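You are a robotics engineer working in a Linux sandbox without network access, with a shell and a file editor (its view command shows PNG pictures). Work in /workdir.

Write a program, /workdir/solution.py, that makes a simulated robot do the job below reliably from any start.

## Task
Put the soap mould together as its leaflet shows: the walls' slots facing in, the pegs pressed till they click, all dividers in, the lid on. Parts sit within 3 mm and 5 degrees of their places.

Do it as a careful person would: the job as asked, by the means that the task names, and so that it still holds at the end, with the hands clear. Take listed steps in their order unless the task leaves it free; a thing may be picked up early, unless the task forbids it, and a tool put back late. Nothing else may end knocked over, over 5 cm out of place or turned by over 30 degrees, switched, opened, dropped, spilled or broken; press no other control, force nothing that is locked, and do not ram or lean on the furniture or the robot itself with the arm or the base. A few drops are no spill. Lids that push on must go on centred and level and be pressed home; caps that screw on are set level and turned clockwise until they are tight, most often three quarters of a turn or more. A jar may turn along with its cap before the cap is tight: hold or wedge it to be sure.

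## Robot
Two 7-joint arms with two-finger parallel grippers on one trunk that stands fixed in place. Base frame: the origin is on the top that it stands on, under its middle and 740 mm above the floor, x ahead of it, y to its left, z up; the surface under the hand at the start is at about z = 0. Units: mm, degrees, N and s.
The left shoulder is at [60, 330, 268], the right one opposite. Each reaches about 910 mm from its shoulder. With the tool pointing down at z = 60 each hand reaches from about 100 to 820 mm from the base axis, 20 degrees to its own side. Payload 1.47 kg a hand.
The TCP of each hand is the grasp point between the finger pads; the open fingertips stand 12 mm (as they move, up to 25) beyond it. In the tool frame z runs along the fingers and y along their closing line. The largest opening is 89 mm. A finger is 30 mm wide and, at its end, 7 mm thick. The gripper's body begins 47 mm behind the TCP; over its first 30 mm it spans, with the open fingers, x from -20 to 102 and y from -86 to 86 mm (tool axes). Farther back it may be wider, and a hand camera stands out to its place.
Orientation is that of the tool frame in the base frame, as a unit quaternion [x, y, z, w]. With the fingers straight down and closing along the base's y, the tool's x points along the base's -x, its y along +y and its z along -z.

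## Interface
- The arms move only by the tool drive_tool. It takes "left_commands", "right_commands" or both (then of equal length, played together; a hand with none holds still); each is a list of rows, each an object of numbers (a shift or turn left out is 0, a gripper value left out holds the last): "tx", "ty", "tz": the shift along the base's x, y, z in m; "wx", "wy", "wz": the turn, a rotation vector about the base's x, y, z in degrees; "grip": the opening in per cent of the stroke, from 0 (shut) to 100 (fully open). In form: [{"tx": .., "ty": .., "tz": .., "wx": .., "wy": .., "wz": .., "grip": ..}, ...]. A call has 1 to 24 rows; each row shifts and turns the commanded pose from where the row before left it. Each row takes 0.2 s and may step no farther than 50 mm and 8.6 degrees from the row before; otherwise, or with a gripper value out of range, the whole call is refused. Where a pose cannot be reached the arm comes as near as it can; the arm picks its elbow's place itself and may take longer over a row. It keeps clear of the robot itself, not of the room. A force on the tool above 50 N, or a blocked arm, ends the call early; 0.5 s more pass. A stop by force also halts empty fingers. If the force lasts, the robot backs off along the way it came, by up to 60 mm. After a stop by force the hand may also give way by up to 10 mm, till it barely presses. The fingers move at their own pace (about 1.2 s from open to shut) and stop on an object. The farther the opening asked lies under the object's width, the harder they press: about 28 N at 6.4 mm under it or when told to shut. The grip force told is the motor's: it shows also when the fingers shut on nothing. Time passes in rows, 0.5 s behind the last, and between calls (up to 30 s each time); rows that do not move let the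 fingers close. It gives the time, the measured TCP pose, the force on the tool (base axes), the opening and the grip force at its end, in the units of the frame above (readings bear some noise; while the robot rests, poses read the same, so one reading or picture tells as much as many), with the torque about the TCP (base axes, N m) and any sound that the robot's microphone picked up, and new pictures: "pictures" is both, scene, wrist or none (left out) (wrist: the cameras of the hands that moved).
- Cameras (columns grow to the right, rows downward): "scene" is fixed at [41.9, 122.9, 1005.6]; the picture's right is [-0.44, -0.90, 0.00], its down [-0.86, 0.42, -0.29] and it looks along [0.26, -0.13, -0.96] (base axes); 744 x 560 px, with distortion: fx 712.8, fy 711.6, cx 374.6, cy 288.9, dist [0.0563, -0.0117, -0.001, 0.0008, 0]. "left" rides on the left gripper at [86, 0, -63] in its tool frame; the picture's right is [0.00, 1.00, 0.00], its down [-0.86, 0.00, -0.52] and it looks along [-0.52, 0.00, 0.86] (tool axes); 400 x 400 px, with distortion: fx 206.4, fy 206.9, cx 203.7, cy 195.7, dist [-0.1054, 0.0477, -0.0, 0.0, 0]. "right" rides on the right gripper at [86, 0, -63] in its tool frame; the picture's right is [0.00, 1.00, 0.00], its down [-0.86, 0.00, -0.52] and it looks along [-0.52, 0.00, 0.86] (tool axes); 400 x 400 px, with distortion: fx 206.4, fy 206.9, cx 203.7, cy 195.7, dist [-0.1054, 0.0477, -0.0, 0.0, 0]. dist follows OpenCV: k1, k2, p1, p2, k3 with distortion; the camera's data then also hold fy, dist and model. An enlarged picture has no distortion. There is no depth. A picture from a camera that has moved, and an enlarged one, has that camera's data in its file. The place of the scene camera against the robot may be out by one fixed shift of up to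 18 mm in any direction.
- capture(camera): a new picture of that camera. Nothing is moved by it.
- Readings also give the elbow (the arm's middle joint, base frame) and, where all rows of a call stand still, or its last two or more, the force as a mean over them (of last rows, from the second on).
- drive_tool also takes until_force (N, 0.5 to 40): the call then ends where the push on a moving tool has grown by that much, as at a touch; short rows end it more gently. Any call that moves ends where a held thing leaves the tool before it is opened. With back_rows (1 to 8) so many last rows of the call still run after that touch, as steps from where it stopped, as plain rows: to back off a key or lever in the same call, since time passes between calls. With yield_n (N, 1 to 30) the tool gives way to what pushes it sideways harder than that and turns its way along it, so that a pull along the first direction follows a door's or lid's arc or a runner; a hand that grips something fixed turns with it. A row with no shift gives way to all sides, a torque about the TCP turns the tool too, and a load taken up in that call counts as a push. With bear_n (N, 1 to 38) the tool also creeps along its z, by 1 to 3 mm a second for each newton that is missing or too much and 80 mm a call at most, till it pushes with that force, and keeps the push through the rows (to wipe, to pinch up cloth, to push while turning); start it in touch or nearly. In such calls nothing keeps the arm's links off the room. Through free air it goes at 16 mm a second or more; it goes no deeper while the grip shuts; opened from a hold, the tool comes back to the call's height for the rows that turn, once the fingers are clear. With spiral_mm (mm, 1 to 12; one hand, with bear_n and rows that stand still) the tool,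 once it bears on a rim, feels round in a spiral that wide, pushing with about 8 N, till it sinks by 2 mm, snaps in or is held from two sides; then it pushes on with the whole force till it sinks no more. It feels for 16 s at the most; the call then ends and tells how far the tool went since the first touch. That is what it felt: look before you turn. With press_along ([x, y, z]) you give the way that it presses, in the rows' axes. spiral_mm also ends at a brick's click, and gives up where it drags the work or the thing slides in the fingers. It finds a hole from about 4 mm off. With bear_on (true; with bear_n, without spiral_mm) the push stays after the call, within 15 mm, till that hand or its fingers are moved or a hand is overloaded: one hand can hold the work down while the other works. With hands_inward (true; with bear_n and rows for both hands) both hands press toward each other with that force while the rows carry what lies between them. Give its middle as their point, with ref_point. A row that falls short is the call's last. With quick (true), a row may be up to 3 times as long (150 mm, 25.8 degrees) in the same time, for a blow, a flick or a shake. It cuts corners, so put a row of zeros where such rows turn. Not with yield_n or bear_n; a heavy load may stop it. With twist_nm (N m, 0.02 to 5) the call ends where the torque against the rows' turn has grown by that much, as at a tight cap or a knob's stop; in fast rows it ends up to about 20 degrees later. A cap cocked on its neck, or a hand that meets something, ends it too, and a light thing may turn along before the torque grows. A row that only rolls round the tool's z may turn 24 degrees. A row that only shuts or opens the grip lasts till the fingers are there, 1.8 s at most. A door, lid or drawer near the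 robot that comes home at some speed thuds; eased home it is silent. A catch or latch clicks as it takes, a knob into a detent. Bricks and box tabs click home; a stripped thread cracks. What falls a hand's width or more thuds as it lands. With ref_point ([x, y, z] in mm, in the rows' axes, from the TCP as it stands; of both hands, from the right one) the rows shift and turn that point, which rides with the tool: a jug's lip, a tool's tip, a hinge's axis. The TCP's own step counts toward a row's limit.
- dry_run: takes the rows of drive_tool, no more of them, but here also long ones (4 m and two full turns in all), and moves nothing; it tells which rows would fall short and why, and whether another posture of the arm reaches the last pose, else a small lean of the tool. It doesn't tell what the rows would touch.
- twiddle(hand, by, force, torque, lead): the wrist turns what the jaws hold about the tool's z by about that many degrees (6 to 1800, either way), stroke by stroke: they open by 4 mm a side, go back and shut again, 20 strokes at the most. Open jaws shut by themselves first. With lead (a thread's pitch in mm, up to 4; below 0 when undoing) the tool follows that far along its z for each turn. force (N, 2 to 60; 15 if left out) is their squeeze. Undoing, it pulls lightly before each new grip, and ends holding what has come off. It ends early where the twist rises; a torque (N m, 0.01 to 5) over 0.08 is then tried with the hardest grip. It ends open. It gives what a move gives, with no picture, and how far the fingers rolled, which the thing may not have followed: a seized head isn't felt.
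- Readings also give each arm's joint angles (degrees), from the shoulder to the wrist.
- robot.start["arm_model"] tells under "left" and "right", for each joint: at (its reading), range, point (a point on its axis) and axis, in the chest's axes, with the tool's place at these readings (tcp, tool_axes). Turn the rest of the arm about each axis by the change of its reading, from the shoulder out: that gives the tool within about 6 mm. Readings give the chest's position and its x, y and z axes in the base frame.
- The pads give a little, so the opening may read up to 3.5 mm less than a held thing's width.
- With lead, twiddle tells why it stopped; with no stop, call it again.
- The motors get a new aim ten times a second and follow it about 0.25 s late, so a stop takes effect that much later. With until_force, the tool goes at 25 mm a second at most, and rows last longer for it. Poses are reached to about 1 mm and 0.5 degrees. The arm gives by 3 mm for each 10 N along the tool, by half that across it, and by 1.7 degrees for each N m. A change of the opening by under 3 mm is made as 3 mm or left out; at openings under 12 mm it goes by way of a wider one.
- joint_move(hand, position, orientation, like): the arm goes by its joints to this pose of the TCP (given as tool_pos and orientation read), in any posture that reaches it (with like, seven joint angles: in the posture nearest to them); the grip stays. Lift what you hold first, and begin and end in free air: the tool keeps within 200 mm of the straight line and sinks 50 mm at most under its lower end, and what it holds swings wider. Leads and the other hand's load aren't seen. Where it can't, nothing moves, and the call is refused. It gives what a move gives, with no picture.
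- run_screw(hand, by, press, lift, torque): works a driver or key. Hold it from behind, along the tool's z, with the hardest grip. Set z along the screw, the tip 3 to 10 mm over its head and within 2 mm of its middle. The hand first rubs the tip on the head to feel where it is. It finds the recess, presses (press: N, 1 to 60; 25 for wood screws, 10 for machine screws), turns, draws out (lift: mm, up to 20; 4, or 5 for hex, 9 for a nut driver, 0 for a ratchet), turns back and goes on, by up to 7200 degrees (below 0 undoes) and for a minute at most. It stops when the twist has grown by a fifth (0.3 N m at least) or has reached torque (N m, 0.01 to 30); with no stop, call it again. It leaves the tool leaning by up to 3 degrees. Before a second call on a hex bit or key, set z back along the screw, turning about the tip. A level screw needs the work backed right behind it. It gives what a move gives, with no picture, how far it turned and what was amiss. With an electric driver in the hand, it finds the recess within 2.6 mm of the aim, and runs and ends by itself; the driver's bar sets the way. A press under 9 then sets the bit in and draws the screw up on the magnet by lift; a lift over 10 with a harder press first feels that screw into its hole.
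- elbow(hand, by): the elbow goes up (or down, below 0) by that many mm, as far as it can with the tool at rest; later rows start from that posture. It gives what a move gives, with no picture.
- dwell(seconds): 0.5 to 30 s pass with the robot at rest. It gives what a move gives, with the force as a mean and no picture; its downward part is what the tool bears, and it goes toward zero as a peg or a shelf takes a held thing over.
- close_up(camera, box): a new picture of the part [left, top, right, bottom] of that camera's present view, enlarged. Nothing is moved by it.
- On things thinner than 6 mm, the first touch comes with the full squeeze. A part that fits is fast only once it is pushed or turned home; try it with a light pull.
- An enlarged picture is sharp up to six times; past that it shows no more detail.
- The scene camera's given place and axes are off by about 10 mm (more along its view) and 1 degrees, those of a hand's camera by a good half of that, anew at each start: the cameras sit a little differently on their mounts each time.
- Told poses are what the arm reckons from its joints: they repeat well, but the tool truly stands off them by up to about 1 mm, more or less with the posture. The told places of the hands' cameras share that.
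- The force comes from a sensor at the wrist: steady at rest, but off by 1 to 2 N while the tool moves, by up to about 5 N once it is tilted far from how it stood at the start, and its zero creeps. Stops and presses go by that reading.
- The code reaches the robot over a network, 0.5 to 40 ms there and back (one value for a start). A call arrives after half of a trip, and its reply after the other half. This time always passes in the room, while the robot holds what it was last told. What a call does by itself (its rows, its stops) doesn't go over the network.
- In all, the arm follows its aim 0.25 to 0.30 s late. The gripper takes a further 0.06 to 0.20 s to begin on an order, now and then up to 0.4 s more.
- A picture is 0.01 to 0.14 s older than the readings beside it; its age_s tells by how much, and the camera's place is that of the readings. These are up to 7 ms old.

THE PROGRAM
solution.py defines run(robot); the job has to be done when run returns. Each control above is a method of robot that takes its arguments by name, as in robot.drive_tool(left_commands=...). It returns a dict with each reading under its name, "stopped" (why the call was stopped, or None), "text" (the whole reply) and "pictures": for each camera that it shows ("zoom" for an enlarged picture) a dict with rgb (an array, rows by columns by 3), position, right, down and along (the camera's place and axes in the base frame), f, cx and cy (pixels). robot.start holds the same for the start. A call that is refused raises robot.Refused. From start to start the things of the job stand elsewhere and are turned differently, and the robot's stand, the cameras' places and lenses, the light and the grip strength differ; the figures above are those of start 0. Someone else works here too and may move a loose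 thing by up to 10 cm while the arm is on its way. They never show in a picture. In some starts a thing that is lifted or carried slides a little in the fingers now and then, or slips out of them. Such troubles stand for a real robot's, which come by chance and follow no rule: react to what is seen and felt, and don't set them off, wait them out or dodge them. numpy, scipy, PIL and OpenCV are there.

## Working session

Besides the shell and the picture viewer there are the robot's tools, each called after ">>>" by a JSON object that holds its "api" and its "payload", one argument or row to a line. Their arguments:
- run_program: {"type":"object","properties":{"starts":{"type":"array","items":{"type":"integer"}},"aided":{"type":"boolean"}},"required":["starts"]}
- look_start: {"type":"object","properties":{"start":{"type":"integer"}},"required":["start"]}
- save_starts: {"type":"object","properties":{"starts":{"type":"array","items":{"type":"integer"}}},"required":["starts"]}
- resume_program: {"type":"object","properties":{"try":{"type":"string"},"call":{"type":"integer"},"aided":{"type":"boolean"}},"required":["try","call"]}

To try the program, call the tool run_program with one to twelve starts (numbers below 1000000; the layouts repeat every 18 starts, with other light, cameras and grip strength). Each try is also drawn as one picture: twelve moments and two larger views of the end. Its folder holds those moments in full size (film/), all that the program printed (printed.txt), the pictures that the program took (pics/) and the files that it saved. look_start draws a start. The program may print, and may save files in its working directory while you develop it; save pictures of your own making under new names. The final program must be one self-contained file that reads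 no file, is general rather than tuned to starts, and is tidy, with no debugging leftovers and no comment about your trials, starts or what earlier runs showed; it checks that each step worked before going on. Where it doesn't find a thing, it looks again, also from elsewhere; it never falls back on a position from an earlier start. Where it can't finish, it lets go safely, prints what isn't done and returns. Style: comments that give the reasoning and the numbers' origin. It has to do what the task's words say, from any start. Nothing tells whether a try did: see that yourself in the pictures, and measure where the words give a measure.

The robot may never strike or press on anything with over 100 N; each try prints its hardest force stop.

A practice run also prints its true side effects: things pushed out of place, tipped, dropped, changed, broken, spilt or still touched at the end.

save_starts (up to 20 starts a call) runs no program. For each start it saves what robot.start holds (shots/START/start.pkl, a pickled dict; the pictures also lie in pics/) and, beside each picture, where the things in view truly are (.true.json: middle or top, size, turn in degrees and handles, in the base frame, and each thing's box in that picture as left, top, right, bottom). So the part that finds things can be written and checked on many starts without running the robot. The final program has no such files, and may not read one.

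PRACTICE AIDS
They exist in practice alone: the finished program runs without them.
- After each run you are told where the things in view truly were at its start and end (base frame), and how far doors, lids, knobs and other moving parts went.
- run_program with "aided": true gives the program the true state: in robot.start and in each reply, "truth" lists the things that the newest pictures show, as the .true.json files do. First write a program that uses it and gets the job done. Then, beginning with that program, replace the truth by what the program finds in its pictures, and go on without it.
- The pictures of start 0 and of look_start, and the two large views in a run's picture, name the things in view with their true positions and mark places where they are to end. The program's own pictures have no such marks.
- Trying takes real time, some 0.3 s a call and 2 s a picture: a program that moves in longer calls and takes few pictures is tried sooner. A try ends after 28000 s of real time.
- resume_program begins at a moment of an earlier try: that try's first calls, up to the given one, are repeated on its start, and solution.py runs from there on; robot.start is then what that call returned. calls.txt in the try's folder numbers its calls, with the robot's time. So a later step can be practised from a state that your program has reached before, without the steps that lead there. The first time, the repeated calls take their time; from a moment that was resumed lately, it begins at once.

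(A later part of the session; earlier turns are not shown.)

View /workdir/dev/hidden_pegs.png

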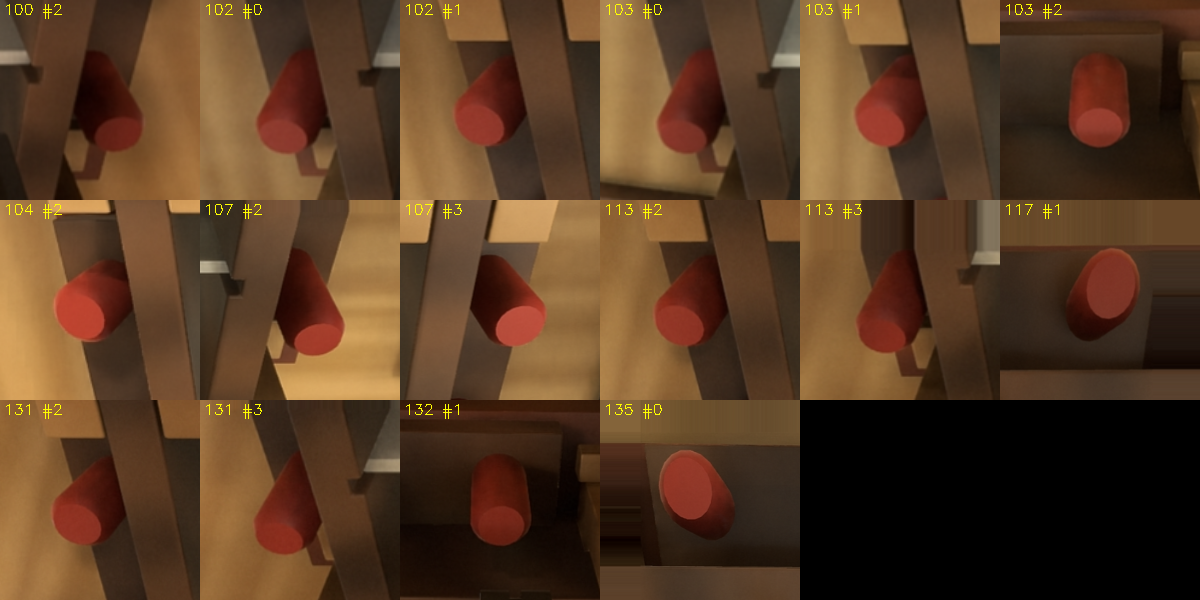

